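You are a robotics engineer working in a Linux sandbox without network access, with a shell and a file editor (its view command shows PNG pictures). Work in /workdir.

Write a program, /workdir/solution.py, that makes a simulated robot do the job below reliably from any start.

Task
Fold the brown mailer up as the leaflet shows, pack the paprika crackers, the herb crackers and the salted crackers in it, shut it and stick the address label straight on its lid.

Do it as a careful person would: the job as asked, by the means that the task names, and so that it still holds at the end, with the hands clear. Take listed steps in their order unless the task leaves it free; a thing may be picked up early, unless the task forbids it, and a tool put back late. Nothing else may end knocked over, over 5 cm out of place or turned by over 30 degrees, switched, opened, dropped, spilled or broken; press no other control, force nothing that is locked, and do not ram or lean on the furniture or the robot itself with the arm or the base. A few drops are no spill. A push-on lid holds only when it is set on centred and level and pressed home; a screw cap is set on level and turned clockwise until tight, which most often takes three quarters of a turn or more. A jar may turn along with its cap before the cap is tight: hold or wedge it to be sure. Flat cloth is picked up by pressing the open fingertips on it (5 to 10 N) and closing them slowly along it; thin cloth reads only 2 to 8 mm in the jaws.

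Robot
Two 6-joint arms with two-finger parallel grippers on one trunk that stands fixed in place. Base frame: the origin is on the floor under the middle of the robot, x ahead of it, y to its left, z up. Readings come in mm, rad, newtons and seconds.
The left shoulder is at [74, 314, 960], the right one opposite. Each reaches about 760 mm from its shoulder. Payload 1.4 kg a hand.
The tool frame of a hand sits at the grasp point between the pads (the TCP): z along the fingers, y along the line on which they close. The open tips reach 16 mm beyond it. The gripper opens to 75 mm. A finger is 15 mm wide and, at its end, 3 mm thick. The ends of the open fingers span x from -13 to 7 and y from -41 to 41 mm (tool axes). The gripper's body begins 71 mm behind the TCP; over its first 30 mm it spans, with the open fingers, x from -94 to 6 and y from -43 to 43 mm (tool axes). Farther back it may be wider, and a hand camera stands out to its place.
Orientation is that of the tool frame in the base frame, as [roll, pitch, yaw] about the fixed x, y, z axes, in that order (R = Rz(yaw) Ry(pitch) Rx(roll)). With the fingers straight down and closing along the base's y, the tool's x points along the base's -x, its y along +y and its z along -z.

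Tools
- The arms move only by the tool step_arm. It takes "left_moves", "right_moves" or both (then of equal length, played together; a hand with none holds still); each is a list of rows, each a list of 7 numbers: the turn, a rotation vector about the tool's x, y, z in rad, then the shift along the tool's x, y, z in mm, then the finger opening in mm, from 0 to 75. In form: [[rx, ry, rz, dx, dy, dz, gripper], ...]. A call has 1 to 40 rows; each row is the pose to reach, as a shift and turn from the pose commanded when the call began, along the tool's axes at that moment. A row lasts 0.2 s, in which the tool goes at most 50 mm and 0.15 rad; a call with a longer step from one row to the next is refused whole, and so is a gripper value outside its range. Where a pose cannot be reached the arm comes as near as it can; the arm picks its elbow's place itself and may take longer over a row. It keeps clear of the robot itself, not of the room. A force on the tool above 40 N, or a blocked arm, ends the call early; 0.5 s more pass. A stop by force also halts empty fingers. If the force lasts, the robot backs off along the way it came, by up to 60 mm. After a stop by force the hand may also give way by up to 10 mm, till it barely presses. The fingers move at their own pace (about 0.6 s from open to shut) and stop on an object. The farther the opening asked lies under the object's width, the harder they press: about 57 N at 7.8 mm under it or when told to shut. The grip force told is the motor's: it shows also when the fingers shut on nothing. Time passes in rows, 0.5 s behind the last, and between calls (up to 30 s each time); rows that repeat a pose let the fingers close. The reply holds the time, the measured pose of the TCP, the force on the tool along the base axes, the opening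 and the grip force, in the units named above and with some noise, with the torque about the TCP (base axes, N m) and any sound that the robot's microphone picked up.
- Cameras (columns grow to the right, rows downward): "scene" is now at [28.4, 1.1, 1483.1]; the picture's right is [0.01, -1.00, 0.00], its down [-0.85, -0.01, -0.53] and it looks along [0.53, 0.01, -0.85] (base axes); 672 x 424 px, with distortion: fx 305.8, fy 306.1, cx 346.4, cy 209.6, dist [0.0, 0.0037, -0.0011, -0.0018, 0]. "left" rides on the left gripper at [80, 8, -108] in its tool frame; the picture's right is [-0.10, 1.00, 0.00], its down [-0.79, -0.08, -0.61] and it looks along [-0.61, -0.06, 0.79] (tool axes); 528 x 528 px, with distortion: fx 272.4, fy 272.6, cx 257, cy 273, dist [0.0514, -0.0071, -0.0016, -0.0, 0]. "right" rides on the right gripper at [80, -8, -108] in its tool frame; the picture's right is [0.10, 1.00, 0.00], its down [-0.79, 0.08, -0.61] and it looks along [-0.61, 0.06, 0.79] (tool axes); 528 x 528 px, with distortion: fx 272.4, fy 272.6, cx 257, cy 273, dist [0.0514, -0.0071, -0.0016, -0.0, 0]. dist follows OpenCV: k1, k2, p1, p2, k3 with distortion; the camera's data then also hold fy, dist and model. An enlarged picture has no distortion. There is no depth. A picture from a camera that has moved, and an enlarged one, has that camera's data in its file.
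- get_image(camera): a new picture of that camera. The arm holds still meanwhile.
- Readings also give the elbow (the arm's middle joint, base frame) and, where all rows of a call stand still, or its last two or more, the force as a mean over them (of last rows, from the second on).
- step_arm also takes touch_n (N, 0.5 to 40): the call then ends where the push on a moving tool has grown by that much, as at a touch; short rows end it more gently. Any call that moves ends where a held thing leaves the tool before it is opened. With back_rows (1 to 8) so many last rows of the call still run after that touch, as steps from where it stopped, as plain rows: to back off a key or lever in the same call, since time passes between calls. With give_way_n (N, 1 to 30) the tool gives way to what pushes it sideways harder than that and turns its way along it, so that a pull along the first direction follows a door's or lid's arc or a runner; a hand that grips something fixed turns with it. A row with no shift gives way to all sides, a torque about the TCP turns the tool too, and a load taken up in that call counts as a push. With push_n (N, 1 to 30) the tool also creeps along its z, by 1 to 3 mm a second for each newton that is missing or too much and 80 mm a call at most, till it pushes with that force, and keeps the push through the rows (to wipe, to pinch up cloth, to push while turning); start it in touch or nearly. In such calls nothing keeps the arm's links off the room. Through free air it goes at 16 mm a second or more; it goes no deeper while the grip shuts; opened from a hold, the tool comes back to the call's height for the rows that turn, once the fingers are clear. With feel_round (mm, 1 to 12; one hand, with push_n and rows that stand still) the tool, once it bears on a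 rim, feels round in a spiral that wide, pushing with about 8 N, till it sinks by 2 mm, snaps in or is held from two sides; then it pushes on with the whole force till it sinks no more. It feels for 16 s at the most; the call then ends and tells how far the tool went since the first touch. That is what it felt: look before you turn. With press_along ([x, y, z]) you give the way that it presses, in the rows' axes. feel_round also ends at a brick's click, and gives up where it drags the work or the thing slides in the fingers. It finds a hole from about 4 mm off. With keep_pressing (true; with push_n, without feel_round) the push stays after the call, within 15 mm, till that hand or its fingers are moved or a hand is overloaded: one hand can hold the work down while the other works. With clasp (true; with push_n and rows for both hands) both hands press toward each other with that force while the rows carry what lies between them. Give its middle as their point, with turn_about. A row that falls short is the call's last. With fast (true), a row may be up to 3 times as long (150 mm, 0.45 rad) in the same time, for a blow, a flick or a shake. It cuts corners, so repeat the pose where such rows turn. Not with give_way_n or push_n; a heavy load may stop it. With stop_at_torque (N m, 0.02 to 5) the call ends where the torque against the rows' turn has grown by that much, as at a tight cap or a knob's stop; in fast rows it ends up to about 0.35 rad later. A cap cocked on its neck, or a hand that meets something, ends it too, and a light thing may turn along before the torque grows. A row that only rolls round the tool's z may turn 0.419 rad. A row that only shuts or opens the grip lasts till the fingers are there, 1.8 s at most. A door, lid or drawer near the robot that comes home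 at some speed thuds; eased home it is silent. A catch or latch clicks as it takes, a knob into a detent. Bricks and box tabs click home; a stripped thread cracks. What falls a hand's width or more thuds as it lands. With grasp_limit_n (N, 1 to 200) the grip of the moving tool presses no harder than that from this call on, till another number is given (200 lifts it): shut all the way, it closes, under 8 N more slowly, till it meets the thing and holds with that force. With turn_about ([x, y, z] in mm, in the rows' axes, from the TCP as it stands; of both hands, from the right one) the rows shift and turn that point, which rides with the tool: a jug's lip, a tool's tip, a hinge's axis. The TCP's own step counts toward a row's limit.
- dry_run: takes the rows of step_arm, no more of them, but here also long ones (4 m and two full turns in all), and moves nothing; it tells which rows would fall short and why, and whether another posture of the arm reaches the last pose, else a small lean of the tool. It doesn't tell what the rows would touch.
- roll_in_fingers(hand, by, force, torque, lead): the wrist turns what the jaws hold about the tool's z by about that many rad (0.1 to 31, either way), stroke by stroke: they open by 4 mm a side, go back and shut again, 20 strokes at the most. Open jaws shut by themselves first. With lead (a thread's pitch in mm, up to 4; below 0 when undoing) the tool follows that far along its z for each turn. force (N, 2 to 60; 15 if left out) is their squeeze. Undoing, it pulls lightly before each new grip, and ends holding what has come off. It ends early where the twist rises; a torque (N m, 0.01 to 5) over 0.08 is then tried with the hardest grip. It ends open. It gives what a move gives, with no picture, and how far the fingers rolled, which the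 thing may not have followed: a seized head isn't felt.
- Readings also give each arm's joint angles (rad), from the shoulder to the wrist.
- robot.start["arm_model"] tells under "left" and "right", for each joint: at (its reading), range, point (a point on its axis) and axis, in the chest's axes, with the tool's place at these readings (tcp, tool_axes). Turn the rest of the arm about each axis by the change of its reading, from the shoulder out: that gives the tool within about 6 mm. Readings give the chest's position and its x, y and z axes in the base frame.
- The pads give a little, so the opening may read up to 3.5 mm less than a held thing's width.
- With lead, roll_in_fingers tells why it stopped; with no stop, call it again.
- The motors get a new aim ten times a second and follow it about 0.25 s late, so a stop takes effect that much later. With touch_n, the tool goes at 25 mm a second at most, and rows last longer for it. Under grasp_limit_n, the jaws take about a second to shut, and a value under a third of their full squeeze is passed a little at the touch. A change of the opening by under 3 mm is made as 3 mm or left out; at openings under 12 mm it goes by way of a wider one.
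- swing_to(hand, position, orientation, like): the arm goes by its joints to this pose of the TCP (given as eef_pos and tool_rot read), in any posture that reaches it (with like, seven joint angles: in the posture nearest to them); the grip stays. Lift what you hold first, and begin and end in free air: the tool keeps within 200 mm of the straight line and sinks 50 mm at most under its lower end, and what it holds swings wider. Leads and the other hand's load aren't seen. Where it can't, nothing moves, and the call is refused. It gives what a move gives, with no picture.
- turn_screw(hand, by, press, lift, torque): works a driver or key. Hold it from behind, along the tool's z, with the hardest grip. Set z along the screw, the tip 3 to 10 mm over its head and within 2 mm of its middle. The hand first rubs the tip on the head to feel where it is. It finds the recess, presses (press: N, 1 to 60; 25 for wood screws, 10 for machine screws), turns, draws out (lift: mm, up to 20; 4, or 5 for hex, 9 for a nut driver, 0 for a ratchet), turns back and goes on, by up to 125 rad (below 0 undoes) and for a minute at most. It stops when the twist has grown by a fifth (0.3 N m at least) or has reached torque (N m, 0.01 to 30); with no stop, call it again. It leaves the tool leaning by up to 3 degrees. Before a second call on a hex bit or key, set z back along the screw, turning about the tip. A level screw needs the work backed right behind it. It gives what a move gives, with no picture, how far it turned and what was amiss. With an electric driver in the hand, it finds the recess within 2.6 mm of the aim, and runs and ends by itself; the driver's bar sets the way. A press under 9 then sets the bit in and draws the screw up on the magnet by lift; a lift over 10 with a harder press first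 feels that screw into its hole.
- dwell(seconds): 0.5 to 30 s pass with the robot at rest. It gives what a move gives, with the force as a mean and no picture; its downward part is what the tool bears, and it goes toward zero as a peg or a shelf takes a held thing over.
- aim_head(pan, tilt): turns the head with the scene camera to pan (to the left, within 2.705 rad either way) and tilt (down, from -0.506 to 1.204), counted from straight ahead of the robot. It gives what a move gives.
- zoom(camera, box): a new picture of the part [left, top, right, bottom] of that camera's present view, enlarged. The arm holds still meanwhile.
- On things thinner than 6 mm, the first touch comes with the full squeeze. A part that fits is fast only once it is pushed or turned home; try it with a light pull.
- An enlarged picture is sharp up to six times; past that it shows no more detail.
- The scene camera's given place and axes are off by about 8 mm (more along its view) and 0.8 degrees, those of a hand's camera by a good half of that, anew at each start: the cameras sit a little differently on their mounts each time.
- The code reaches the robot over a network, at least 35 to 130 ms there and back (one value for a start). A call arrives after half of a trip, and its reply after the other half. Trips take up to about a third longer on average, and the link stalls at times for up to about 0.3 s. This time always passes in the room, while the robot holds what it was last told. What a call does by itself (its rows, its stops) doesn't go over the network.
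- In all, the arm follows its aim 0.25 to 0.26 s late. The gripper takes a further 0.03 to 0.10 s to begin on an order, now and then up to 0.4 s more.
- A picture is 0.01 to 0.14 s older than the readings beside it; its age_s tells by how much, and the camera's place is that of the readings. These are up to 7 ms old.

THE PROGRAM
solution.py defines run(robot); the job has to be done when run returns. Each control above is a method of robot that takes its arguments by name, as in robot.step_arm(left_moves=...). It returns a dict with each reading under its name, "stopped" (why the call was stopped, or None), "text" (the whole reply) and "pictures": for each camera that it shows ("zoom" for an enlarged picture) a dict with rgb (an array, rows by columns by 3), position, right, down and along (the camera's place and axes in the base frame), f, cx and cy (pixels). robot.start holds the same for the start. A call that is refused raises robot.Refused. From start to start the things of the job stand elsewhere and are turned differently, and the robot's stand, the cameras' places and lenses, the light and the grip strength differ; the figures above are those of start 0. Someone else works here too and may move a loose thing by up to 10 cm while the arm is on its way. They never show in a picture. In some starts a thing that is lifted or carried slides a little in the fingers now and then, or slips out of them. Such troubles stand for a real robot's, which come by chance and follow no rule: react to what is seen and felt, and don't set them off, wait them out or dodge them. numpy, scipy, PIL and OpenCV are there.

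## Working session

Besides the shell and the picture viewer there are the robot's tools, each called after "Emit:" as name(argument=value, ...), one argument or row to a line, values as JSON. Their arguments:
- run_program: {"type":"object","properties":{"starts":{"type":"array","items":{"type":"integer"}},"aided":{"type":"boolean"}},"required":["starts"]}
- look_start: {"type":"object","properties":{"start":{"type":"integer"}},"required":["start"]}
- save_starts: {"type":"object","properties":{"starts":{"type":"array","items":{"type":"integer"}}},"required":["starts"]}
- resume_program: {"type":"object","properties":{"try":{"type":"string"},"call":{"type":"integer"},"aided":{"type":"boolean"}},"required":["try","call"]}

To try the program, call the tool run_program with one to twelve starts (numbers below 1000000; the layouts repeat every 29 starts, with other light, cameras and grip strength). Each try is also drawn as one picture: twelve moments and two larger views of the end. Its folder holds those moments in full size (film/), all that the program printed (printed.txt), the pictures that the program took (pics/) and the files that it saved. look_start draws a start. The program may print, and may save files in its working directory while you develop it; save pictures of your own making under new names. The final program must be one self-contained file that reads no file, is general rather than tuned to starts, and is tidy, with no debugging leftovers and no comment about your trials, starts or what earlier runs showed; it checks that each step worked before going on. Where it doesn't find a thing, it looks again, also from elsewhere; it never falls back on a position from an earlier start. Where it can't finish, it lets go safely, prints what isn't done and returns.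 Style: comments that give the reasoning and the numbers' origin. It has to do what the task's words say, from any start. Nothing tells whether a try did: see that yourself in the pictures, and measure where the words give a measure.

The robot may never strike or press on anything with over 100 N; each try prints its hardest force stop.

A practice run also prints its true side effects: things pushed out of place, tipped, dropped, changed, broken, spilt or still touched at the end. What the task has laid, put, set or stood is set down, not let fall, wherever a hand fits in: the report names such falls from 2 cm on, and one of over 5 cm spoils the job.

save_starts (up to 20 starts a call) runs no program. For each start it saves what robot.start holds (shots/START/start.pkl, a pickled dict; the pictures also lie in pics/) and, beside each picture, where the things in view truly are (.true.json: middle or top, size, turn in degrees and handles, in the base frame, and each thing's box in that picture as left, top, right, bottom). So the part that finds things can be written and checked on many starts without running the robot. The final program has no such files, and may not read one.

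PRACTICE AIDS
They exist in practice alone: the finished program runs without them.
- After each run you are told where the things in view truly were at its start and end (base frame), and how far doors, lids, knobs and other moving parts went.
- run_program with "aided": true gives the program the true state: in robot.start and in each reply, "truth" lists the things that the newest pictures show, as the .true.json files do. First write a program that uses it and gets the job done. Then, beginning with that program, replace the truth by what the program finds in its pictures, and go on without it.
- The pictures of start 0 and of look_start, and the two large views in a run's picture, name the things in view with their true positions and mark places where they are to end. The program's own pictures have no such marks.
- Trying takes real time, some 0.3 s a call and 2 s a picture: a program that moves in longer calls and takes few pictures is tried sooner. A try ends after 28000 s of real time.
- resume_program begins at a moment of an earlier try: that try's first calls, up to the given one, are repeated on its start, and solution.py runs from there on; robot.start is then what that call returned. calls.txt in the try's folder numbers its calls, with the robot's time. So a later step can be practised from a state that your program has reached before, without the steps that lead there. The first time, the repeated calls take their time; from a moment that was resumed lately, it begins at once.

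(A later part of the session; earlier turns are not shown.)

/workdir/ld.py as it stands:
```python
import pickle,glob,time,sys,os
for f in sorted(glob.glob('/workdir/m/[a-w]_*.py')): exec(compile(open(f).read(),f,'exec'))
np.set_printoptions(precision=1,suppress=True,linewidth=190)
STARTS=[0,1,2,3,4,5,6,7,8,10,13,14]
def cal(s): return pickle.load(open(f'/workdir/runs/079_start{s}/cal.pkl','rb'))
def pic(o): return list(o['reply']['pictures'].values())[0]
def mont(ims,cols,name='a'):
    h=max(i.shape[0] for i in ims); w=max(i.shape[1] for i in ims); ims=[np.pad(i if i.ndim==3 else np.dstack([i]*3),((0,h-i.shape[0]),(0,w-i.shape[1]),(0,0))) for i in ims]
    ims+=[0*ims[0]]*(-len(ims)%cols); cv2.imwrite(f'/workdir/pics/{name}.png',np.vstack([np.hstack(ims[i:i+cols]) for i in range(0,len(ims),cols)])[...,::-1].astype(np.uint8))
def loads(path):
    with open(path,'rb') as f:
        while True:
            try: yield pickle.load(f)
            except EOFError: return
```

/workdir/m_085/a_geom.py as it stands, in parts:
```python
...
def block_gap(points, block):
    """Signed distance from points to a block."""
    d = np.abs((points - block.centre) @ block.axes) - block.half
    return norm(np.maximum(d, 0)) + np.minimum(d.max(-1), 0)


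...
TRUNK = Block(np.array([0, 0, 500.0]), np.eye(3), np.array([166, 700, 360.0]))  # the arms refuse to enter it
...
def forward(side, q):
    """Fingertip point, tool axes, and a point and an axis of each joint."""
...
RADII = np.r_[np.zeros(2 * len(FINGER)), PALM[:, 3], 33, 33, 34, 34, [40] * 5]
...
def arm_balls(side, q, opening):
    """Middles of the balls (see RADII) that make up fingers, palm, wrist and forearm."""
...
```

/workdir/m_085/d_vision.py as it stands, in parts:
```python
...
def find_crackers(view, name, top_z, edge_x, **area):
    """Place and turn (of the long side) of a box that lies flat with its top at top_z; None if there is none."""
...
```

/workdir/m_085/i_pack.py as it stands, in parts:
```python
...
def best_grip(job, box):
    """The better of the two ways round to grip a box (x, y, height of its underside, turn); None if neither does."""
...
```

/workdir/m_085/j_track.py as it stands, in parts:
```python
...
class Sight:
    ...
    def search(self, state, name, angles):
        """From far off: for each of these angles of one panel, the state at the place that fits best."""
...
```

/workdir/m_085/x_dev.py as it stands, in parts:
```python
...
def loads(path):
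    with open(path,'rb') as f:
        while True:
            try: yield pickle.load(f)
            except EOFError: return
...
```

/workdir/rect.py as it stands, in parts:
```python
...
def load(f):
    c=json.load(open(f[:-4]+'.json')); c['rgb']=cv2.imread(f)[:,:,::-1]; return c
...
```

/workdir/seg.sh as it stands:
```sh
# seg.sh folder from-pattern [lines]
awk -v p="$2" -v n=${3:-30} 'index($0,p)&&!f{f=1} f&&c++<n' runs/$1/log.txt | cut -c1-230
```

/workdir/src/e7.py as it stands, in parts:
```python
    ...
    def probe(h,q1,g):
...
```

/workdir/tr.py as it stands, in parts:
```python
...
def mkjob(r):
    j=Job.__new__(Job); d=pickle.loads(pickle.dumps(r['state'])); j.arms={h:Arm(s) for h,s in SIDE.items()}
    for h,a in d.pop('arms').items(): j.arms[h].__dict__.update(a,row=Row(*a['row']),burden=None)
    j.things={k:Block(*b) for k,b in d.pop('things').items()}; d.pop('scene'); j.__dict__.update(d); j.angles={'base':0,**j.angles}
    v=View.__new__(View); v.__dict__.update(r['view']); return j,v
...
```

Emit:
run_program(
  starts=[3],
  aided=true,
)

```text
start 3: the program ran to its end; ended at 20 s after 142 calls; force stops 0; side effects: none; picture: runs/086_start3/film.png
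truly, at the start (base frame, mm): brown mailer middle [434.0, -57.0, 741.0], turned -86.0 degrees; paprika crackers middle [390.0, 270.0, 753.0], turned -87.0 degrees; brown mailer inside top [438.0, -57.0, 743.0], turned -86.0 degrees; herb crackers middle [465.0, 270.0, 753.0], turned -94.0 degrees; salted crackers middle [540.0, 270.0, 753.0], turned -88.0 degrees; address label middle [426.0, -414.0, 815.0], turned -91.0 degrees; brown mailer left inner wall middle [421.0, 134.0, 741.0], turned to 0.0 degrees (shut 90.0, open 0.0); brown mailer left wall top middle [423.0, 102.0, 741.0], turned to 0.0 degrees (shut 90.0, open 0.0); brown mailer left front ear middle [342.0, 57.0, 741.0], turned to -0.0 degrees (shut 90.0, open 0.0); order tray middle [465.0, 270.0, 746.0], turned -90.0 degrees; brown mailer left outer wall middle [425.0, 70.0, 741.0], turned to -0.0 degrees (shut 90.0, open 0.0); brown mailer front wall middle [349.0, -63.0, 741.0], turned to 0.0 degrees (shut 90.0, open 0.0); brown mailer left back ear middle [510.0, 68.0, 741.0], turned to 0.0 degrees (shut 90.0, open 0.0); brown mailer right front ear middle [358.0, -183.0, 741.0], turned to -0.0 degrees (shut 90.0, open 0.0); brown mailer right outer wall middle [442.0, -185.0, 741.0], turned to -0.0 degrees (shut 90.0, open 0.0); brown mailer right wall top middle [444.0, -217.0, 741.0], turned to 0.0 degrees (shut 90.0, open 0.0)
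truly, at the end (base frame, mm): brown mailer middle [434.0, -57.0, 741.0], turned -86.0 degrees; paprika crackers middle [390.0, 270.0, 753.0], turned -87.0 degrees; brown mailer inside top [438.0, -57.0, 743.0], turned -86.0 degrees; herb crackers middle [465.0, 270.0, 753.0], turned -94.0 degrees; salted crackers middle [540.0, 270.0, 753.0], turned -88.0 degrees; address label middle [426.0, -414.0, 815.0], turned -91.0 degrees; label feeder middle [469.0, -414.0, 777.0], turned -91.0 degrees; order tray middle [465.0, 270.0, 746.0], turned -90.0 degrees; brown mailer right inner wall middle [446.0, -249.0, 741.0], turned to 0.0 degrees (shut 90.0, open 0.0); brown mailer right wall top middle [444.0, -217.0, 741.0], turned to 0.0 degrees (shut 90.0, open 0.0); brown mailer right front ear middle [358.0, -183.0, 741.0], turned to -0.0 degrees (shut 90.0, open 0.0); brown mailer right outer wall middle [442.0, -185.0, 741.0], turned to -0.0 degrees (shut 90.0, open 0.0); brown mailer right back ear middle [526.0, -171.0, 741.0], turned to 0.0 degrees (shut 90.0, open 0.0); brown mailer left inner wall middle [421.0, 134.0, 741.0], turned to 0.0 degrees (shut 90.0, open 0.0)
truly, parts that move: brown mailer left inner wall turns from 90 (shut) to 0 (open) degrees: 0 at the start, 0 to 0 on the way, 0 at the end; brown mailer left wall top turns from 90 (shut) to 0 (open) degrees: 0 at the start, 0 to 0 on the way, 0 at the end; brown mailer left front ear turns from 90 (shut) to 0 (open) degrees: -0 at the start, -0 to -0 on the way, -0 at the end; brown mailer left outer wall turns from 90 (shut) to 0 (open) degrees: -0 at the start, -0 to -0 on the way, -0 at the end; brown mailer front wall turns from 90 (shut) to 0 (open) degrees: 0 at the start, 0 to 0 on the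 way, 0 at the end; brown mailer left back ear turns from 90 (shut) to 0 (open) degrees: 0 at the start, 0 to 0 on the way, 0 at the end; brown mailer right front ear turns from 90 (shut) to 0 (open) degrees: -0 at the start, -0 to -0 on the way, -0 at the end; brown mailer right outer wall turns from 90 (shut) to 0 (open) degrees: -0 at the start, -0 to -0 on the way, -0 at the end
left hand would fall short: row 14, 15, 16, 17, 18, 19, 20, 21, 22, 23, 24, 25, 26, 27, 28, 29, 30 (row 14: the arm would meet the robot's body; short by 3.0 mm and 0.0 rad; no clear posture reaches the last pose from here; it does with the tool turned by [-0.087, 0.209, -0.14] rad about the base axes)
left hand would fall short: row 17, 18, 19, 20, 21, 22, 23, 24, 25, 26, 27, 28, 29, 30 (row 17: the arm would meet the robot's body; short by 5.0 mm and 0.0 rad; no clear posture reaches the last pose from here)
```

```bash
cd /workdir; cat > q3.py <<'E'
exec(open('ld.py').read())
import re
D=pickle.load(open('runs/086_start3/probe.pkl','rb')); rows=[]
for s,q,t in D:
    m=re.search(r'row (\d+): ([^;]*);',t)
    B=arm_balls(s,q,7); g=block_gap(B,TRUNK)-RADII
    if not m: rows.append((999,'none %s'%t[:40],g.min())); continue
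    i=int(m.group(1))-1; k=g[i].argmin(); P,R,_,_=forward(s,q[i])
    rows.append((k,'s%d row%d gap %.0f ball %s dir %s cam %.0f %s'%(s,i,g[i].min(),B[i,k].round(),(R[0]).round(2),g[i,76],m.group(2)[:30] if 'body' not in m.group(2) else ''),g[i].min()))
for r in sorted(rows,key=lambda r:(r[0],r[2])): print(r[0],r[1] if r[0]<999 else r[1:])
E
python3 q3.py | cut -c1-130 | awk 'NR%2==0'
```

```text
17 s-1 row22 gap 42 ball [ 201. -246.  884.] dir [-0.8 -0.5  0.4] cam 44 
18 s-1 row13 gap 23 ball [ 186. -144.  872.] dir [ 0.6 -0.8 -0. ] cam 109 
39 s1 row12 gap 29 ball [189. 162. 878.] dir [-0.1  0.8  0.5] cam 92 
41 s-1 row10 gap 24 ball [ 182. -234.  878.] dir [-0.9  0.1  0.3] cam 58 
47 s1 row9 gap 23 ball [ 187. -137.  870.] dir [ 0.2  0.9 -0.3] cam 87 
48 s1 row17 gap -2 ball [173.  71. 843.] dir [0.2 0.8 0.6] cam 49 
48 s1 row14 gap 6 ball [181. -43. 826.] dir [0.2 0.9 0.4] cam 64 
48 s1 row13 gap 10 ball [185. -37. 848.] dir [0.4 0.9 0.1] cam 100 
48 s1 row11 gap 18 ball [190. 123. 872.] dir [ 0.2  0.9 -0.2] cam 90 
51 s1 row12 gap 13 ball [188. 356. 797.] dir [ 0.2 -0.9 -0.3] cam 89 
63 s-1 row11 gap 24 ball [ 191. -244.  882.] dir [ 0.4 -0.9 -0.1] cam 85 
64 s1 row24 gap -7 ball [168. -27. 836.] dir [-0.2  0.7  0.7] cam 12 
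64 s-1 row13 gap 11 ball [ 186. -193.  797.] dir [-0.1  1.  -0.1] cam 41 
64 s-1 row12 gap 11 ball [ 186. -275.  843.] dir [-0.6  0.8 -0.1] cam 45 
64 s1 row15 gap 17 ball [173. 214. 885.] dir [-0.1  0.8  0.5] cam 60 
67 s1 row12 gap 11 ball [186. 170. 832.] dir [-0.4 -0.9 -0. ] cam 19 
67 s-1 row12 gap 13 ball [188. -10. 840.] dir [-0.1 -1.  -0.1] cam 40 
69 s-1 row25 gap -9 ball [185.  39. 869.] dir [-0.2 -0.8  0.6] cam -7 
70 s-1 row27 gap -7 ball [176.   9. 881.] dir [-0.2 -0.6  0.8] cam 7 
71 s-1 row29 gap -16 ball [ 180. -117.  863.] dir [-0.5  0.3  0.8] cam -1 
71 s1 row21 gap -8 ball [180. -90. 877.] dir [0.2 0.7 0.7] cam 75 
71 s-1 row23 gap -6 ball [173.  34. 883.] dir [-0.1 -0.8  0.7] cam 30 
76 s1 row29 gap -38 ball [142. 266. 752.] dir [-0.8  0.2  0.6] cam -38 
76 s-1 row24 gap -23 ball [157. 111. 747.] dir [-0.5  0.5  0.7] cam -23 
76 s1 row22 gap -18 ball [162.  78. 770.] dir [-0.5  0.1  0.9] cam -18 
76 s1 row18 gap -6 ball [174. 306. 855.] dir [-0.9  0.2 -0.2] cam -6 
76 s-1 row18 gap -6 ball [ 173. -118.  864.] dir [-0.9 -0.3  0.2] cam -6 
76 s1 row18 gap -5 ball [175. -33. 859.] dir [-1.  -0.3 -0. ] cam -5 
76 s-1 row23 gap -4 ball [159. -58. 870.] dir [-0.4 -0.8  0.5] cam -4 
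76 s1 row17 gap -4 ball [176. 138. 785.] dir [-0.8  0.4  0.3] cam -4 
76 s-1 row19 gap -2 ball [170.   7. 872.] dir [-0.8 -0.1  0.6] cam -2 
76 s1 row16 gap -1 ball [179.  82. 788.] dir [-0.9  0.1  0.4] cam -1 
76 s1 row16 gap -0 ball [180.  76. 819.] dir [-0.8  0.5  0.4] cam -0 
76 s-1 row16 gap 0 ball [180. -51. 847.] dir [-0.7 -0.5  0.5] cam 0 
76 s1 row16 gap 1 ball [181. 127. 839.] dir [-0.8  0.5  0.4] cam 1 
76 s-1 row16 gap 2 ball [182. -63. 849.] dir [-1.  -0.1 -0. ] cam 2 
76 s-1 row15 gap 2 ball [ 182. -130.  821.] dir [-0.8 -0.3  0.6] cam 2 
76 s1 row15 gap 2 ball [182.  99. 790.] dir [-0.7  0.   0.7] cam 2 
76 s1 row15 gap 3 ball [183.  -5. 855.] dir [-0.9 -0.1  0.4] cam 3 
76 s1 row15 gap 3 ball [183. -18. 862.] dir [-0.9  0.   0.5] cam 3 
76 s1 row15 gap 3 ball [183. 297. 845.] dir [-0.9  0.1  0.4] cam 3 
76 s-1 row15 gap 4 ball [ 184. -271.  828.] dir [-0.8 -0.1  0.5] cam 4 
76 s-1 row15 gap 4 ball [ 184. -209.  818.] dir [-0.9 -0.2  0.4] cam 4 
76 s-1 row14 gap 5 ball [ 185. -140.  783.] dir [-0.6  0.3  0.7] cam 5 
76 s1 row14 gap 6 ball [186. -11. 831.] dir [-0.7 -0.2  0.7] cam 6 
76 s-1 row14 gap 8 ball [188. 121. 797.] dir [-0.7  0.3  0.6] cam 8 
76 s-1 row13 gap 9 ball [189.  62. 849.] dir [-0.7  0.7  0.3] cam 9 
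76 s1 row13 gap 10 ball [190. 244. 861.] dir [-0.5  0.9 -0.2] cam 10 
79 s-1 row17 gap 6 ball [ 203. -157.  874.] dir [-0.2  0.6  0.8] cam 74 
79 s-1 row18 gap 7 ball [ 194. -217.  889.] dir [-0.   0.6  0.8] cam 104 
79 s-1 row16 gap 8 ball [ 208. -141.  860.] dir [-0.3  0.5  0.8] cam 73 
999 ('none every row is in reach', np.float64(-15.711333485057622))
999 ('none every row is in reach', np.float64(-6.967654005115158))
999 ('none every row is in reach', np.float64(-5.488784989603531))
999 ('none every row is in reach', np.float64(-4.13809038249974))
999 ('none every row is in reach', np.float64(-1.818431641967269))
999 ('none every row is in reach', np.float64(-1.193200509215444))
999 ('none every row is in reach', np.float64(-0.12287133001188977))
999 ('none every row is in reach', np.float64(6.22801154820138))
999 ('none every row is in reach', np.float64(8.55668354337297))
999 ('none every row is in reach', np.float64(12.461503285421912))
999 ('none every row is in reach', np.float64(17.479763498033435))
999 ('none every row is in reach', np.float64(20.111360882415397))
999 ('none every row is in reach', np.float64(22.634042633147374))
999 ('none every row is in reach', np.float64(25.066467372738316))
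999 ('none every row is in reach', np.float64(29.334721094549195))
999 ('none every row is in reach', np.float64(31.27392619825116))
999 ('none every row is in reach', np.float64(32.54697851076416))
999 ('none every row is in reach', np.float64(36.911045284746024))
999 ('none every row is in reach', np.float64(40.16719808021719))
```

```bash
cd /workdir; bash seg.sh 085_start41 "fold the lid's flaps" 75 | tail -48; grep -c "left the tool" runs/085_start*/log.txt
```

```text
296 LOOK prepare_lid/fold_lid_flaps 0.3s sh0.90  moved [-1.7 -0.4  0.8] err [ 0.6  0.3 -0.5] rw 0>2(1)
297 580s approach/move x1 R(53,-159,146) e(-1,0,-1) F(1,-1,0) w34.2   
298 582s twist_flap/take x7 R(55,-110,121) e(0,0,0) F(3,-1,1) w2.3   
299 587s fold_wing/twist_flap x18 R(33,-85,121) e(-1,0,-1) F(-1,-3,2) w2.3 rw=92  
300 588s fold_wing/twist_flap x6 R(38,-101,121) e(0,-1,0) F(-1,0,0) w2.3 rw=52  
301 590s twist_flap/let_go x6 R(6,-126,141) e(1,0,2) F(1,0,-1) w23.9 rw=45  
302 593s fold_lid_flaps/fold_wing x10 R(47,-151,121) e(-1,-1,1) F(-1,1,0) w36.1   
303 LOOK fold_lid_flaps/fold_wing 0.4s sh0.91  moved [ 0.2  0.  -0.1] err [0.9 0.3 0.4] 
304 596s fold_lid_flaps/fold_wing x10 R(47,-66,121) e(-6,5,2) F(2,-2,0) w36.1 rw=129  
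305 598s fold_lid_flaps/fold_wing x5 R(57,-66,121) e(-1,1,1) F(0,1,0) w5.3 T=31 rw=172 salte(5,47,12|0,0)  
306 600s fold_lid_flaps/leave_lid x7 R(50,-156,121) e(-1,-1,-1) F(-2,0,1) w29.6 rw=90 herb(3,-51,12|2,0)  
307 602s fold_lid_flaps/fold_tuck x11 L(17,60,89) e(-5,-1,-3) F(0,1,7) w6.1 L=51 off(0,1,2) tilt 1 herb(2,-50,15|1,1)  
308 LOOK fold_lid_flaps/fold_tuck 0.7s sh0.79  moved [1.1 1.1 1.8] err [1.  0.4 0.2] lw 168>167(172) L 53>53(51) T 37>35(31) rw 103>102(90)
309 606s fold_tuck/move x11 R(-44,-24,173) e(0,1,1) F(2,1,1) w60.4   
310 608s fold_lid_flaps/fold_tuck x3 R(-40,-13,133) e(-1,-1,-1) F(0,0,1) w60.4 T=36  
311 611s fold_lid_flaps/fold_tuck x12 R(-27,-17,104) e(0,0,0) F(-1,0,1) w36.9 L(15,57,88) e(0,0,0) F(1,0,0) w6.1 T=101 off(4,-1,0) tilt 1 papri(5,-6,13|2,1) herb(2,-50,13|2,1) salte(4,47,13|1,1)  STOP stopped in row 12 (right hand
312 613s fold_lid_flaps/fold_tuck x4 R(-25,-16,104) e(0,0,0) F(0,0,2) w36.9 L(17,58,88) e(0,0,0) F(2,0,0) w6.1 off(7,0,1) tilt 1 papri(5,-6,12|2,1) herb(2,-50,12|2,1)  STOP stopped in row 3 (right hand): the held thing left the to
313 614s fold_lid_flaps/fold_tuck x4 R(-23,-16,105) e(0,0,0) F(0,0,2) w36.9 L(18,58,88) e(0,0,0) F(1,1,1) w6.1 T=97 off(10,1,2) tilt 1 papri(5,-6,13|1,1) herb(1,-50,13|1,1) salte(4,47,13|0,1)  STOP stopped in row 3 (right hand): t
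314 616s fold_lid_flaps/fold_tuck x4 R(-21,-16,106) e(0,0,0) F(0,-1,2) w36.9 L(20,59,89) e(0,0,0) F(1,0,-1) w6.1 off(14,2,2) tilt 2 papri(4,-6,14|2,2) herb(1,-50,14|2,2) salte(3,47,14|1,2)  STOP stopped in row 3 (right hand): the 
TROUBLE fold the lid's flaps the move keeps being stopped
316 618s recover/let_go x7 R(-49,-32,168) e(-1,-1,-3) F(1,1,-1) w36.1 T=55 off(13,3,3) tilt 0  
317 621s recover/move x13 R(-44,-368,339) e(0,0,-4) F(1,0,0) w36.1   
319 624s recover/let_go x7 L(5,126,101) e(-4,-1,-5) F(1,-1,0) w30.0 lw=133 L=35 off(7,56,20) tilt 0 papri(4,-6,12|1,0) herb(0,-49,12|1,0) salte(3,49,12|0,0)  
320 628s recover/move x18 L(-7,405,339) e(9,0,-3) F(0,-1,-2) w30.0 lw=103 off(24,61,11) tilt 0 papri(4,-7,12|1,0) herb(0,-51,12|1,0) salte(3,48,12|0,0)  
324 LOOK _run_code/recover 6.8s sh0.91 WIDE moved [22.6 61.5 10.5] err [ 0.7 -0.1 -0.3] ri 89>89(86) rfe 89>90(89) rt 89>89(92) ro 89>89(89) li 89>89(88) lt 89>89(91) lo 89>89(89) lbe 90>90(89) lfe 90>90(89) lw 167>104(103) B 90>9
===== shut the lid call 324 t 629 wall 1973 [449.7  43.9  12.9]
325 640s approach/move x15 R(-12,-22,202) e(-2,0,0) F(-3,-3,-1) w59.3 L=28 off(-1,0,0) tilt 0  
326 STAYS approach/stays_put True [-0.   0.2 -0. ] 0.86
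327 641s shut/close_lid x2 R(-9,-13,167) e(-1,-2,-4) F(0,-1,0) w59.3   
328 643s shut/close_lid x9 R(-38,-12,112) e(-3,-3,-5) F(1,2,1) w56.2 L=54 T=64  
329 646s close_lid/move x12 L(89,-12,42) e(0,1,-1) F(-1,1,1) w0.0   
330 647s shut/close_lid x3 L(66,-12,42) e(5,1,3) F(2,0,0) w0.0   
331 651s shut/close_lid x13 R(-28,-18,85) e(0,0,0) F(-1,0,3) w33.8 L(69,-13,50) e(0,0,0) F(0,0,0) w0.0 L=64 T=115 off(-1,-1,3) tilt 0 papri(3,-7,12|1,0) herb(0,-51,12|1,0) salte(2,50,12|0,0)  STOP stopped in row 13 (right hand): t
332 652s shut/close_lid x3 R(-33,-12,78) e(7,-6,4) F(-4,-1,5) w33.1 L(64,-12,42) e(1,-2,7) F(4,1,3) w0.0 off(2,0,3) tilt 0 papri(3,-7,12|1,0)  
333 655s shut/close_lid x11 R(-65,-12,47) e(-2,-4,-5) F(-1,0,10) w74.9 L(79,-12,42) e(-6,0,-4) F(-1,0,0) w0.0 L=91 T=88 off(-14,-2,-1) tilt 0 papri(3,-5,11|1,0) herb(0,-52,11|1,0) salte(2,51,11|0,0)  
334 657s shut/close_lid x8 R(-65,-12,117) e(1,-1,-2) F(0,1,-1) w74.9   
335 660s park/move x12 L(32,345,339) e(5,-1,2) F(2,0,0) w0.0   
337 664s park/move x14 R(-146,-409,339) e(-1,0,0) F(-1,2,-1) w74.9   
339 LOOK _run_code/shut 0.7s sh0.97  moved [-12.2  -4.5  -0.3] err [0.6 0.5 0.4] L 90>89(91)
===== stick the label on call 339 t 665 wall 2054 [437.6  39.5  12.6]
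340 LOOK _run_code/put_label_on 0.8s sh0.95  moved [ 0.5 -0.   0. ] err [1.  0.5 0.5] 
341 LABEL None
344 670s peel_label/move x10 R(-191,-344,104) e(0,0,2) F(0,-1,0) w44.1 off(-1,0,0) tilt 0  
347 673s put_label_on/peel_label x8 R(-157,-344,75) e(8,-4,8) F(0,1,4) w0.4 addre(-118,-346,82|-89,0)  
348 675s put_label_on/peel_label x7 R(-162,-344,105) e(1,1,3) F(1,-1,-1) w0.4 addre(-133,-339,95|-89,30)  
349 677s put_label_on/peel_label x5 R(-162,-344,165) e(0,1,1) F(1,1,-1) w0.4 addre(-139,-340,145|-89,44)  
350 681s approach/move x13 R(-18,-20,136) e(-1,-1,-3) F(0,0,1) w0.4 addre(3,-19,115|-90,37)  
351 STAYS approach/stays_put True [-0.3  0.4 -0.1] 0.84
runs/085_start30/log.txt:1
runs/085_start31/log.txt:0
runs/085_start32/log.txt:0
runs/085_start34/log.txt:0
runs/085_start35/log.txt:0
runs/085_start36/log.txt:0
runs/085_start37/log.txt:1
runs/085_start38/log.txt:1
runs/085_start39/log.txt:1
runs/085_start40/log.txt:2
runs/085_start41/log.txt:5
runs/085_start43/log.txt:0
```

```bash
cd /workdir; grep -h "STOP" runs/08[0-5]_start*/log.txt | sed -E 's/^[0-9]+ [0-9]+s ([^ ]+) x([0-9]+).*STOP /\1 x\2 /' | cut -c1-150 | sed -E 's/: the held.*/ held/' | sort | uniq -c | sort -rn | head -50; grep -h "STOP" runs/0*_start*/log.txt | sed -E 's/.*STOP //; s/[0-9]+/N/g; s/left hand|right hand/H/' | sort | uniq -c | sort -rn | head
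```

```text
      6 shut/close_lid x13 stopped in row 13 (right hand) held
      3 fold_lid_flaps/fold_tuck x4 stopped in row 3 (right hand) held
      2 fold_lid_flaps/fold_tuck x12 stopped in row 12 (right hand) held
      1 shut/close_lid x11 stopped in row 1 (right hand) held
      1 roll_over/seat x9 stopped in row 9 (right hand): the arm was blocked; the commanded pose is now the measured
      1 roll_over/seat x9 stopped in row 8 (left hand): the arm was blocked; the commanded pose is now the measured 
      1 roll_over/seat x9 stopped in row 2 (left hand): the force on the tool passed its limit at 40 N (the readings
      1 roll_over/seat x10 stopped in row 10 (right hand): the arm was blocked; the commanded pose is now the measure
      1 roll_over/seat x10 stopped in row 10 (left hand): the arm was blocked; the commanded pose is now the measured
      1 roll_over/close_low x13 stopped in row 13 (right hand) held
      1 roll_first_side/seat x9 stopped in row 4 (right hand): the force on the tool passed its limit at 44 N (the reading
      1 recover/let_go x7 stopped in row 5 (right hand): the force on the tool passed its limit at 40 N (the reading
      1 recover/let_go x7 stopped in row 2 (left hand): the force on the tool passed its limit at 40 N (the readings
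      1 raise_flap/lift_flap x4 stopped in row 3 (right hand): the force on the tool passed its limit at 40 N (the reading
      1 pack_one/pick_box x5 stopped in row 5 (left hand): the arm was blocked; the commanded pose is now the measured 
      1 fold_lid_flaps/fold_tuck x13 stopped in row 13 (right hand) held
      1     if s.gauge is not None: log('%d %.0fs %s x%d'%(s.robot.n,s.reply['time'],where(),n),*o,s.changes(),s.heard[h0:],'STOP '+s.reply['stopped'][:90] if
     10 stopped in row N (H): the held thing left the tool; the commanded pose is now th
      4 stopped in row N (H): the held thing left the tool; the commanded pose is now the
      3 stopped in row N (H): the force on the tool passed its limit at N N (the reading
      2 stopped in row N (H): the force on the tool passed its limit at N N (the readings
      2 stopped in row N (H): the arm was blocked; the commanded pose is now the measured 
      2 stopped in row N (H): the arm was blocked; the commanded pose is now the measured
      1 stopped in row N (H): the arm was blocked; the commanded pose is now the measure
      1 '+s.reply['stopped'][:N] if s.reply['stopped'] else '',*[k for k in s.reply if 'out of reach' in k])
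```

```bash
cd /workdir; bash seg.sh 085_start34 "pack cracker box 1" 60; cat runs/085_start34/printed.txt
```

```text
===== pack cracker box 1 call 224 t 483 wall 1335 [ 407.4 -117.4   10.3]
carry right [ 407.4 -117.4   10.3] -> [410.  -97.4 -10. ]
225 486s carry/carry x9 R(-8,-95,28) e(-2,-1,0) F(0,0,-1) w8.7 F=90 off(-2,-2,1) tilt 0  
226 488s release/let_go x7 R(-38,-95,91) e(0,0,1) F(0,-1,-1) w39.6 rt=90  
227 490s release/move x8 R(35,-289,343) e(0,-1,3) F(-1,0,-2) w39.6 B=89  
228 493s park/move x11 L(-87,477,337) e(-1,1,1) F(0,-1,-1) w0.0   
229 LOOK _run_code/pack_one 0.3s sh0.95  moved [-0.9 -0.8 -0.1] err [ 1.2 -0.1  0.4] 
231 BOX paprika False [-70.1 410.2   4.   16.1] err [-3.4  5.   0. ]
232 BOX herb False [-54.3 335.6   4.   10.1] err [-4.8  3.8  1. ]
233 BOX salted False [-36.4 264.    4.   15.1] err [-2.7  5.2  0. ]
234 497s pick_box/move x7 L(-65,412,66) e(-1,-1,-2) F(1,0,0) w61.8   
236 499s pack_one/pick_box x5 L(-64,412,11) e(-3,-1,-2) F(0,-1,0) w61.8   
237 501s pack_one/pick_box x2 L(-64,412,11) e(-3,-1,-3) F(-1,0,0) w41.4   
238 502s pack_one/pick_box x3 L(-64,412,71) e(-1,0,0) F(0,1,-1) w41.4 papri(-70,406,74|16,0)  
239 506s approach/move x11 L(-16,0,110) e(-2,0,-3) F(-1,1,0) w41.4 papri(-21,0,111|0,1)  
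240 STAYS approach/stays_put True [ 0.1 -0.1  0.1] 0.84
241 508s pack_one/set_in x5 L(9,0,25) e(-1,2,-1) F(-2,2,0) w41.4 papri(4,0,29|0,1)  
242 510s pack_one/set_in x5 L(9,0,10) e(-3,3,-3) F(-1,1,3) w41.4 papri(2,1,12|0,1)  
243 513s pack_one/set_in x12 L(-31,0,105) e(-1,1,-1) F(1,-1,-1) w47.4   
244 517s park/move x14 L(-86,478,337) e(-2,1,2) F(0,0,0) w47.4   
245 LOOK pack_one/check_packed 0.4s sh0.95  moved [-0.3  0.1  0. ] err [0.9 0.  0.4] 
246 BOX paprika True [ 2.1  2.7  2.8 -1. ] err [-0.7  4.3  0. ]
===== pack cracker box 2 call 246 t 517 wall 1424 [408.8 -98.  -10. ]
247 LOOK _run_code/pack_one 0.4s sh0.95  moved [-0.2  0.1  0. ] err [0.7 0.1 0.4] 
249 BOX herb False [-53.6 335.5   4.   10. ] err [-4.8  3.8  1. ]
250 BOX salted False [-35.8 263.9   4.   15. ] err [-2.7  5.2  0. ]
251 522s pick_box/move x8 L(-49,336,66) e(-2,-1,-1) F(-1,0,1) w62.4   
TROUBLE pack cracker box 2 the herb crackers are no longer where they were
254 524s recover/let_go x7 L(-88,329,123) e(0,0,4) F(1,-1,1) w62.4   
255 526s recover/move x6 L(-86,478,337) e(1,1,-4) F(-2,-1,-2) w62.4   
256 LOOK _run_code/recover 0.3s sh0.96  moved [ 0.2 -0.   0. ] err [0.9 0.1 0.4] F 88>88(90) lfe 89>89(89) rfe 90>90(89) li 90>90(86) lo 90>90(89) lt 90>90(92) ro 89>89(89) rt 89>89(90) B 88>88(89) ri 89>89(88) rbe 90>90(89) rw -8
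===== pack cracker box 2 call 256 t 526 wall 1449 [408.8 -98.  -10. ]
257 LOOK _run_code/pack_one 0.4s sh0.95  moved [-0.1  0.   0. ] err [0.8 0.1 0.4] li 90>90(86)
259 BOX herb False [-53.6 335.5   4.   10. ] err [-4.8  3.8  1. ]
260 BOX salted False [-35.8 263.9   4.   15. ] err [-2.7  5.2  0. ]
261 530s pick_box/move x8 L(-49,336,66) e(-1,-1,-2) F(-1,1,1) w62.4   
TROUBLE pack cracker box 2 the herb crackers are no longer where they were
264 533s recover/let_go x7 L(-88,329,123) e(1,0,2) F(1,0,0) w62.4   
265 534s recover/move x6 L(-86,478,337) e(1,2,-2) F(0,-1,-1) w62.4   
266 LOOK _run_code/recover 0.4s sh0.96  moved [ 0.1 -0.  -0. ] err [0.9 0.1 0.4] F 88>89(90) lfe 89>89(89) rfe 90>90(89) li 90>90(86) lo 90>90(89) lt 90>90(92) ro 89>89(89) rt 89>89(90) B 88>89(89) ri 89>89(88) rbe 90>90(89) rw -8
===== pack cracker box 2 call 266 t 534 wall 1479 [408.8 -98.  -10. ]
267 LOOK _run_code/pack_one 0.4s sh0.95  moved [-0.1  0.  -0. ] err [0.9 0.1 0.4] li 90>91(86)
269 BOX herb False [-53.7 335.5   4.   10. ] err [-4.8  3.8  1. ]
270 BOX salted False [-35.9 263.9   4.   15. ] err [-2.7  5.2  0. ]
271 539s pick_box/move x8 L(-49,336,66) e(-1,-1,-1) F(1,0,-1) w62.4   
TROUBLE pack cracker box 2 the herb crackers are no longer where they were
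roll side wall 2 over: the left hand has not got what it should hold
pack cracker box 2: the herb crackers are no longer where they were
pack cracker box 2: the herb crackers are no longer where they were
quit at pack cracker box 2: the herb crackers are no longer where they were t 539 wall 1500
```

```bash
cd /workdir; cat > q4.py <<'E'
exec(open('tr.py').read())
ims=[]
for f in ('085_start34','085_start31'):
  R=list(loads(f'runs/{f}/data.pkl'))
  for r in R:
    if r['kind']=='hand' and r['hand']=='left':
        j,v=mkjob(r); print(f,r['n'],j.packed)
        for name in BOXES:
            t=[t for k,t in r['T'].items() if k.startswith(name)][0]; box=np.r_[t['centre'][:2],j.table_z+4,t['yaw']]
            p=find_crackers(v,name,box[2]+18,j.edge_x,middle=box,half=(80,80)); print('  ',name,box,p, best_grip(j,box) is not None, p is not None and best_grip(j,np.r_[p[:2],box[2],p[2]]) is not None)
        if len(ims)<6: ims+=[v.rgb]
mont(ims[:2]+ims[4:5],3)
E
python3 q4.py
```

```text
085_start34 235 {}
   paprika [ 415.   313.   744.2 -174. ] [413.1 318.5   6. ] True True
   herb [419.  238.  744.2 179. ] [413.  245.6   2. ] True True
   salted [ 422.   163.   744.2 -175. ] None True False
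085_start34 252 {'paprika': 0}
   paprika [ 412.  -100.   744.2  169. ] None True False
   herb [419.  238.  744.2 179. ] None True False
   salted [ 422.   163.   744.2 -175. ] [418.3 168.4   4. ] True True
085_start34 262 {'paprika': 0}
   paprika [ 412.  -100.   744.2  169. ] None True False
   herb [419.  238.  744.2 179. ] None True False
   salted [ 422.   163.   744.2 -175. ] [418.  168.4   4. ] True True
085_start34 272 {'paprika': 0}
   paprika [ 412.  -100.   744.2  169. ] None True False
   herb [419.  238.  744.2 179. ] None True False
   salted [ 422.   163.   744.2 -175. ] [419.2 167.9   3. ] True True
085_start31 219 {}
   paprika [440.  446.  746.3 -80. ] [429.2 441.8 -79. ] True True
   herb [515.  456.  746.3 -87. ] [500.  451.2 -88. ] True True
   salted [589.  466.  746.3 -81. ] [573.5 462.4 -81. ] False False
085_start31 236 {'paprika': 0}
   paprika [445.  187.  746.3 176. ] None True False
   herb [515.  456.  746.3 -87. ] [506.5 450.   82. ] True True
   salted [589.  466.  746.3 -81. ] [575.1 459.2 -81. ] False False
```

View /workdir/pics/a.png

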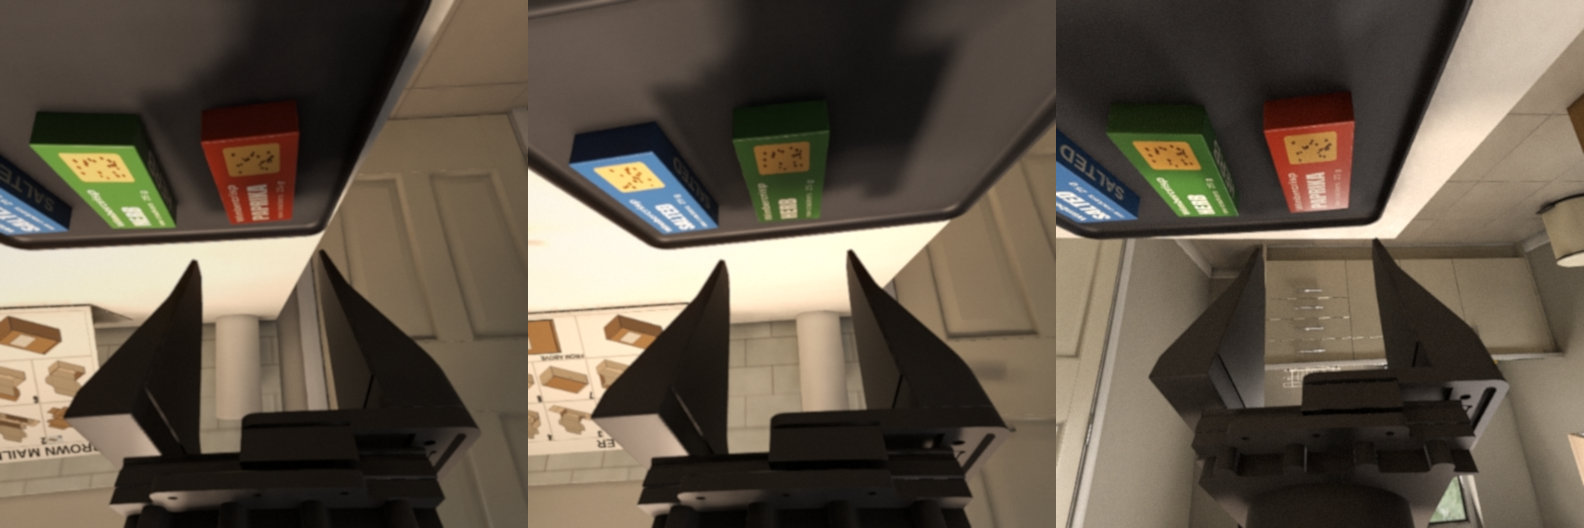

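```bash
cd /workdir; bash seg.sh 085_start31 "pack cracker box 1" 42; grep gauge runs/085_start31/log.txt; grep -h carry runs/085_start31/log.txt | grep -v carry/
```

```text
===== pack cracker box 1 call 209 t 436 wall 1238 [429.2 181.5  -5.1]
210 439s release/let_go x8 L(-37,96,91) e(1,1,2) F(1,1,0) w39.7   
211 441s release/move x7 L(-44,208,337) e(-2,1,1) F(0,0,-1) w39.7 L=-1  
212 445s park/move x13 R(22,-571,342) e(-2,-4,0) F(1,1,1) w0.0   
213 LOOK _run_code/pack_one 0.4s sh0.96  moved [0.7 2.8 0.9] err [ 2.   0.8 -0.5] 
215 BOX paprika False [-18.  261.7   4.  -75.7] err [-8.5  0.6  0. ]
216 BOX herb False [ 54.4 275.1   4.  -82.7] err [-10.4  -1.4   0. ]
217 BOX salted False [128.6 290.8   4.  -76.7] err [-9.2 -1.3  0. ]
218 449s pick_box/move x12 L(-19,267,66) e(-2,0,-2) F(-1,0,0) w61.7 off(-2,-1,0) tilt 0  
220 451s pack_one/pick_box x5 L(-21,261,11) e(-1,0,0) F(1,0,0) w61.7   
221 454s pack_one/pick_box x2 L(-21,261,11) e(-5,0,-3) F(-1,0,0) w41.2 papri(-22,259,13|-75,0)  
222 455s pack_one/pick_box x3 L(-21,261,71) e(-1,-1,0) F(0,0,-1) w41.2 papri(-19,258,75|-75,0)  
223 460s approach/move x17 L(-16,0,110) e(-5,4,-1) F(1,1,1) w41.2 papri(-22,4,112|0,1)  
224 STAYS approach/stays_put True [0.  0.1 0.1] 0.94
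225 462s pack_one/set_in x5 L(9,0,25) e(-3,2,-1) F(-1,-1,1) w41.2 papri(4,1,28|0,1)  
226 463s pack_one/set_in x4 L(9,0,10) e(-3,1,-2) F(0,1,2) w41.2 papri(4,1,12|0,0)  
227 466s pack_one/set_in x12 L(-31,0,105) e(0,1,-1) F(2,0,-1) w47.1   
228 468s park/move x8 L(-41,206,337) e(-4,-1,3) F(0,1,0) w47.1   
229 LOOK pack_one/check_packed 0.4s sh0.97  moved [ 0.3  0.  -0.1] err [ 2.3  0.8 -0.6] 
230 BOX paprika True [3.4 1.8 2.8 0.4] err [-11.3  -1.2   0. ]
===== pack cracker box 2 call 230 t 468 wall 1333 [430.2 184.3  -4.4]
231 LOOK _run_code/pack_one 0.3s sh0.96  moved [-0.   0.1  0. ] err [ 2.2  0.9 -0.6] 
233 BOX herb False [ 53.7 275.    4.  -82.7] err [-10.4  -1.5   0. ]
234 BOX salted False [127.9 290.8   4.  -76.7] err [-9.2 -1.4  0. ]
235 474s pick_box/move x14 L(53,280,66) e(11,-1,22) F(2,0,7) w62.3 off(-2,-1,1) tilt 3 papri(4,1,16|0,3)  
237 476s pack_one/pick_box x5 L(79,276,27) e(0,0,0) F(-4,0,-2) w62.3 B=88 B=89 lw=-4 off(30,-24,12) tilt 88 papri(51,3,26|-1,155) herb(75,286,12|86,0)  STOP stopped in row 5 (left hand): the arm was blocked; the commanded pose is 
TROUBLE pack cracker box 2 the arm was stopped: stopped in row 5 (left hand): the arm was blocked; the commanded pose is now the measured one
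239 478s recover/let_go x7 L(69,237,84) e(36,3,46) F(0,1,0) w62.3 off(33,-24,12) tilt 90 papri(59,4,12|0,179) herb(75,286,12|85,0)  
240 480s recover/move x9 L(-42,206,337) e(-14,2,26) F(1,0,0) w62.3   
242 482s park/move x1 R(13,-575,342) e(0,1,-2) F(-2,0,0) w0.0   
248 LOOK _run_code/recover 16.8s sh0.43 WIDE moved [0. 0. 0.] err [-30.8  26.7 -11.6] B 0>0(90) rfe 89>89(89) F 88>88(89) ro 89>89(89) rt 89>89(92) ri 89>89(86) lfe 90>90(89) rbe 90>90(89) lo 90>90(89) B 88>88(89) li 89>89(88) lt 
===== pack cracker box 2 call 248 t 483 wall 1421 [430.2 184.3  -4.3]
253 LOOK _run_code/pack_one 24.6s sh0.42 WIDE moved [0. 0. 0.] err [-30.8  26.7 -11.6] B 0>0(90) lw -7>-7(-3)
TROUBLE pack cracker box 2 the mailer is not to be made out
259 LOOK _run_code/recover 25.1s sh0.43 WIDE moved [0. 0. 0.] err [-30.8  26.7 -11.6] B 0>0(90) rfe 89>89(89) F 88>88(89) ro 89>89(89) rt 89>89(92) ri 89>89(86) lfe 90>90(89) rbe 90>90(89) lo 90>90(89) B 88>88(89) li 89>89(88) lt 
===== pack cracker box 2 call 259 t 483 wall 1583 [430.2 184.3  -4.3]
264 LOOK _run_code/pack_one 19.1s sh0.42 WIDE moved [0. 0. 0.] err [-30.8  26.7 -11.6] B 0>0(90) lw -7>-7(-3)
TROUBLE pack cracker box 2 the mailer is not to be made out
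270 LOOK _run_code/recover 17.7s sh0.43 WIDE moved [0. 0. 0.] err [-30.8  26.7 -11.6] B 0>0(90) rfe 89>89(89) F 88>88(89) ro 89>89(89) rt 89>89(92) ri 89>89(86) lfe 90>90(89) rbe 90>90(89) lo 90>90(89) B 88>88(89) li 89>89(88) lt 
===== pack cracker box 2 call 270 t 483 wall 1712 [430.2 184.3  -4.3]
275 LOOK _run_code/pack_one 24.3s sh0.43 WIDE moved [0. 0. 0.] err [-30.8  26.7 -11.6] B 0>0(90) lw -7>-7(-3)
TROUBLE pack cracker box 2 the mailer is not to be made out
gauge [477. 116.   8.] [465.2 113.6   8.2] table 742.2681709744712 323.0 {'leaflet': array([891.6, 113.6, 892.3]), 'tray': array([502.2, 454.1, 753.3]), 'feeder': array([ 437. , -220.8,  779.8])}
carry right [371.9 116.2  -3.4] -> [400.  116.2 -10. ]
carry right [374.8 128.2 -10.7] -> [410.  108.2 -10. ]
carry left [407.  110.1 -10.2] -> [430.   70.1  30. ]
carry left [433.7  71.5  30.7] -> [410.  101.5   0. ]
carry right [407.7 101.4  -0.4] -> [470.   81.4  10. ]
carry right [473.4  77.7   8.3] -> [470.   77.7  30. ]
carry left [474.8  81.4  29.1] -> [480.  201.4  10. ]
carry left [484.7 206.6  11.4] -> [420.  126.6 -10. ]
carry left [418.9 132.5 -10.7] -> [430.  182.5  -5. ]
```

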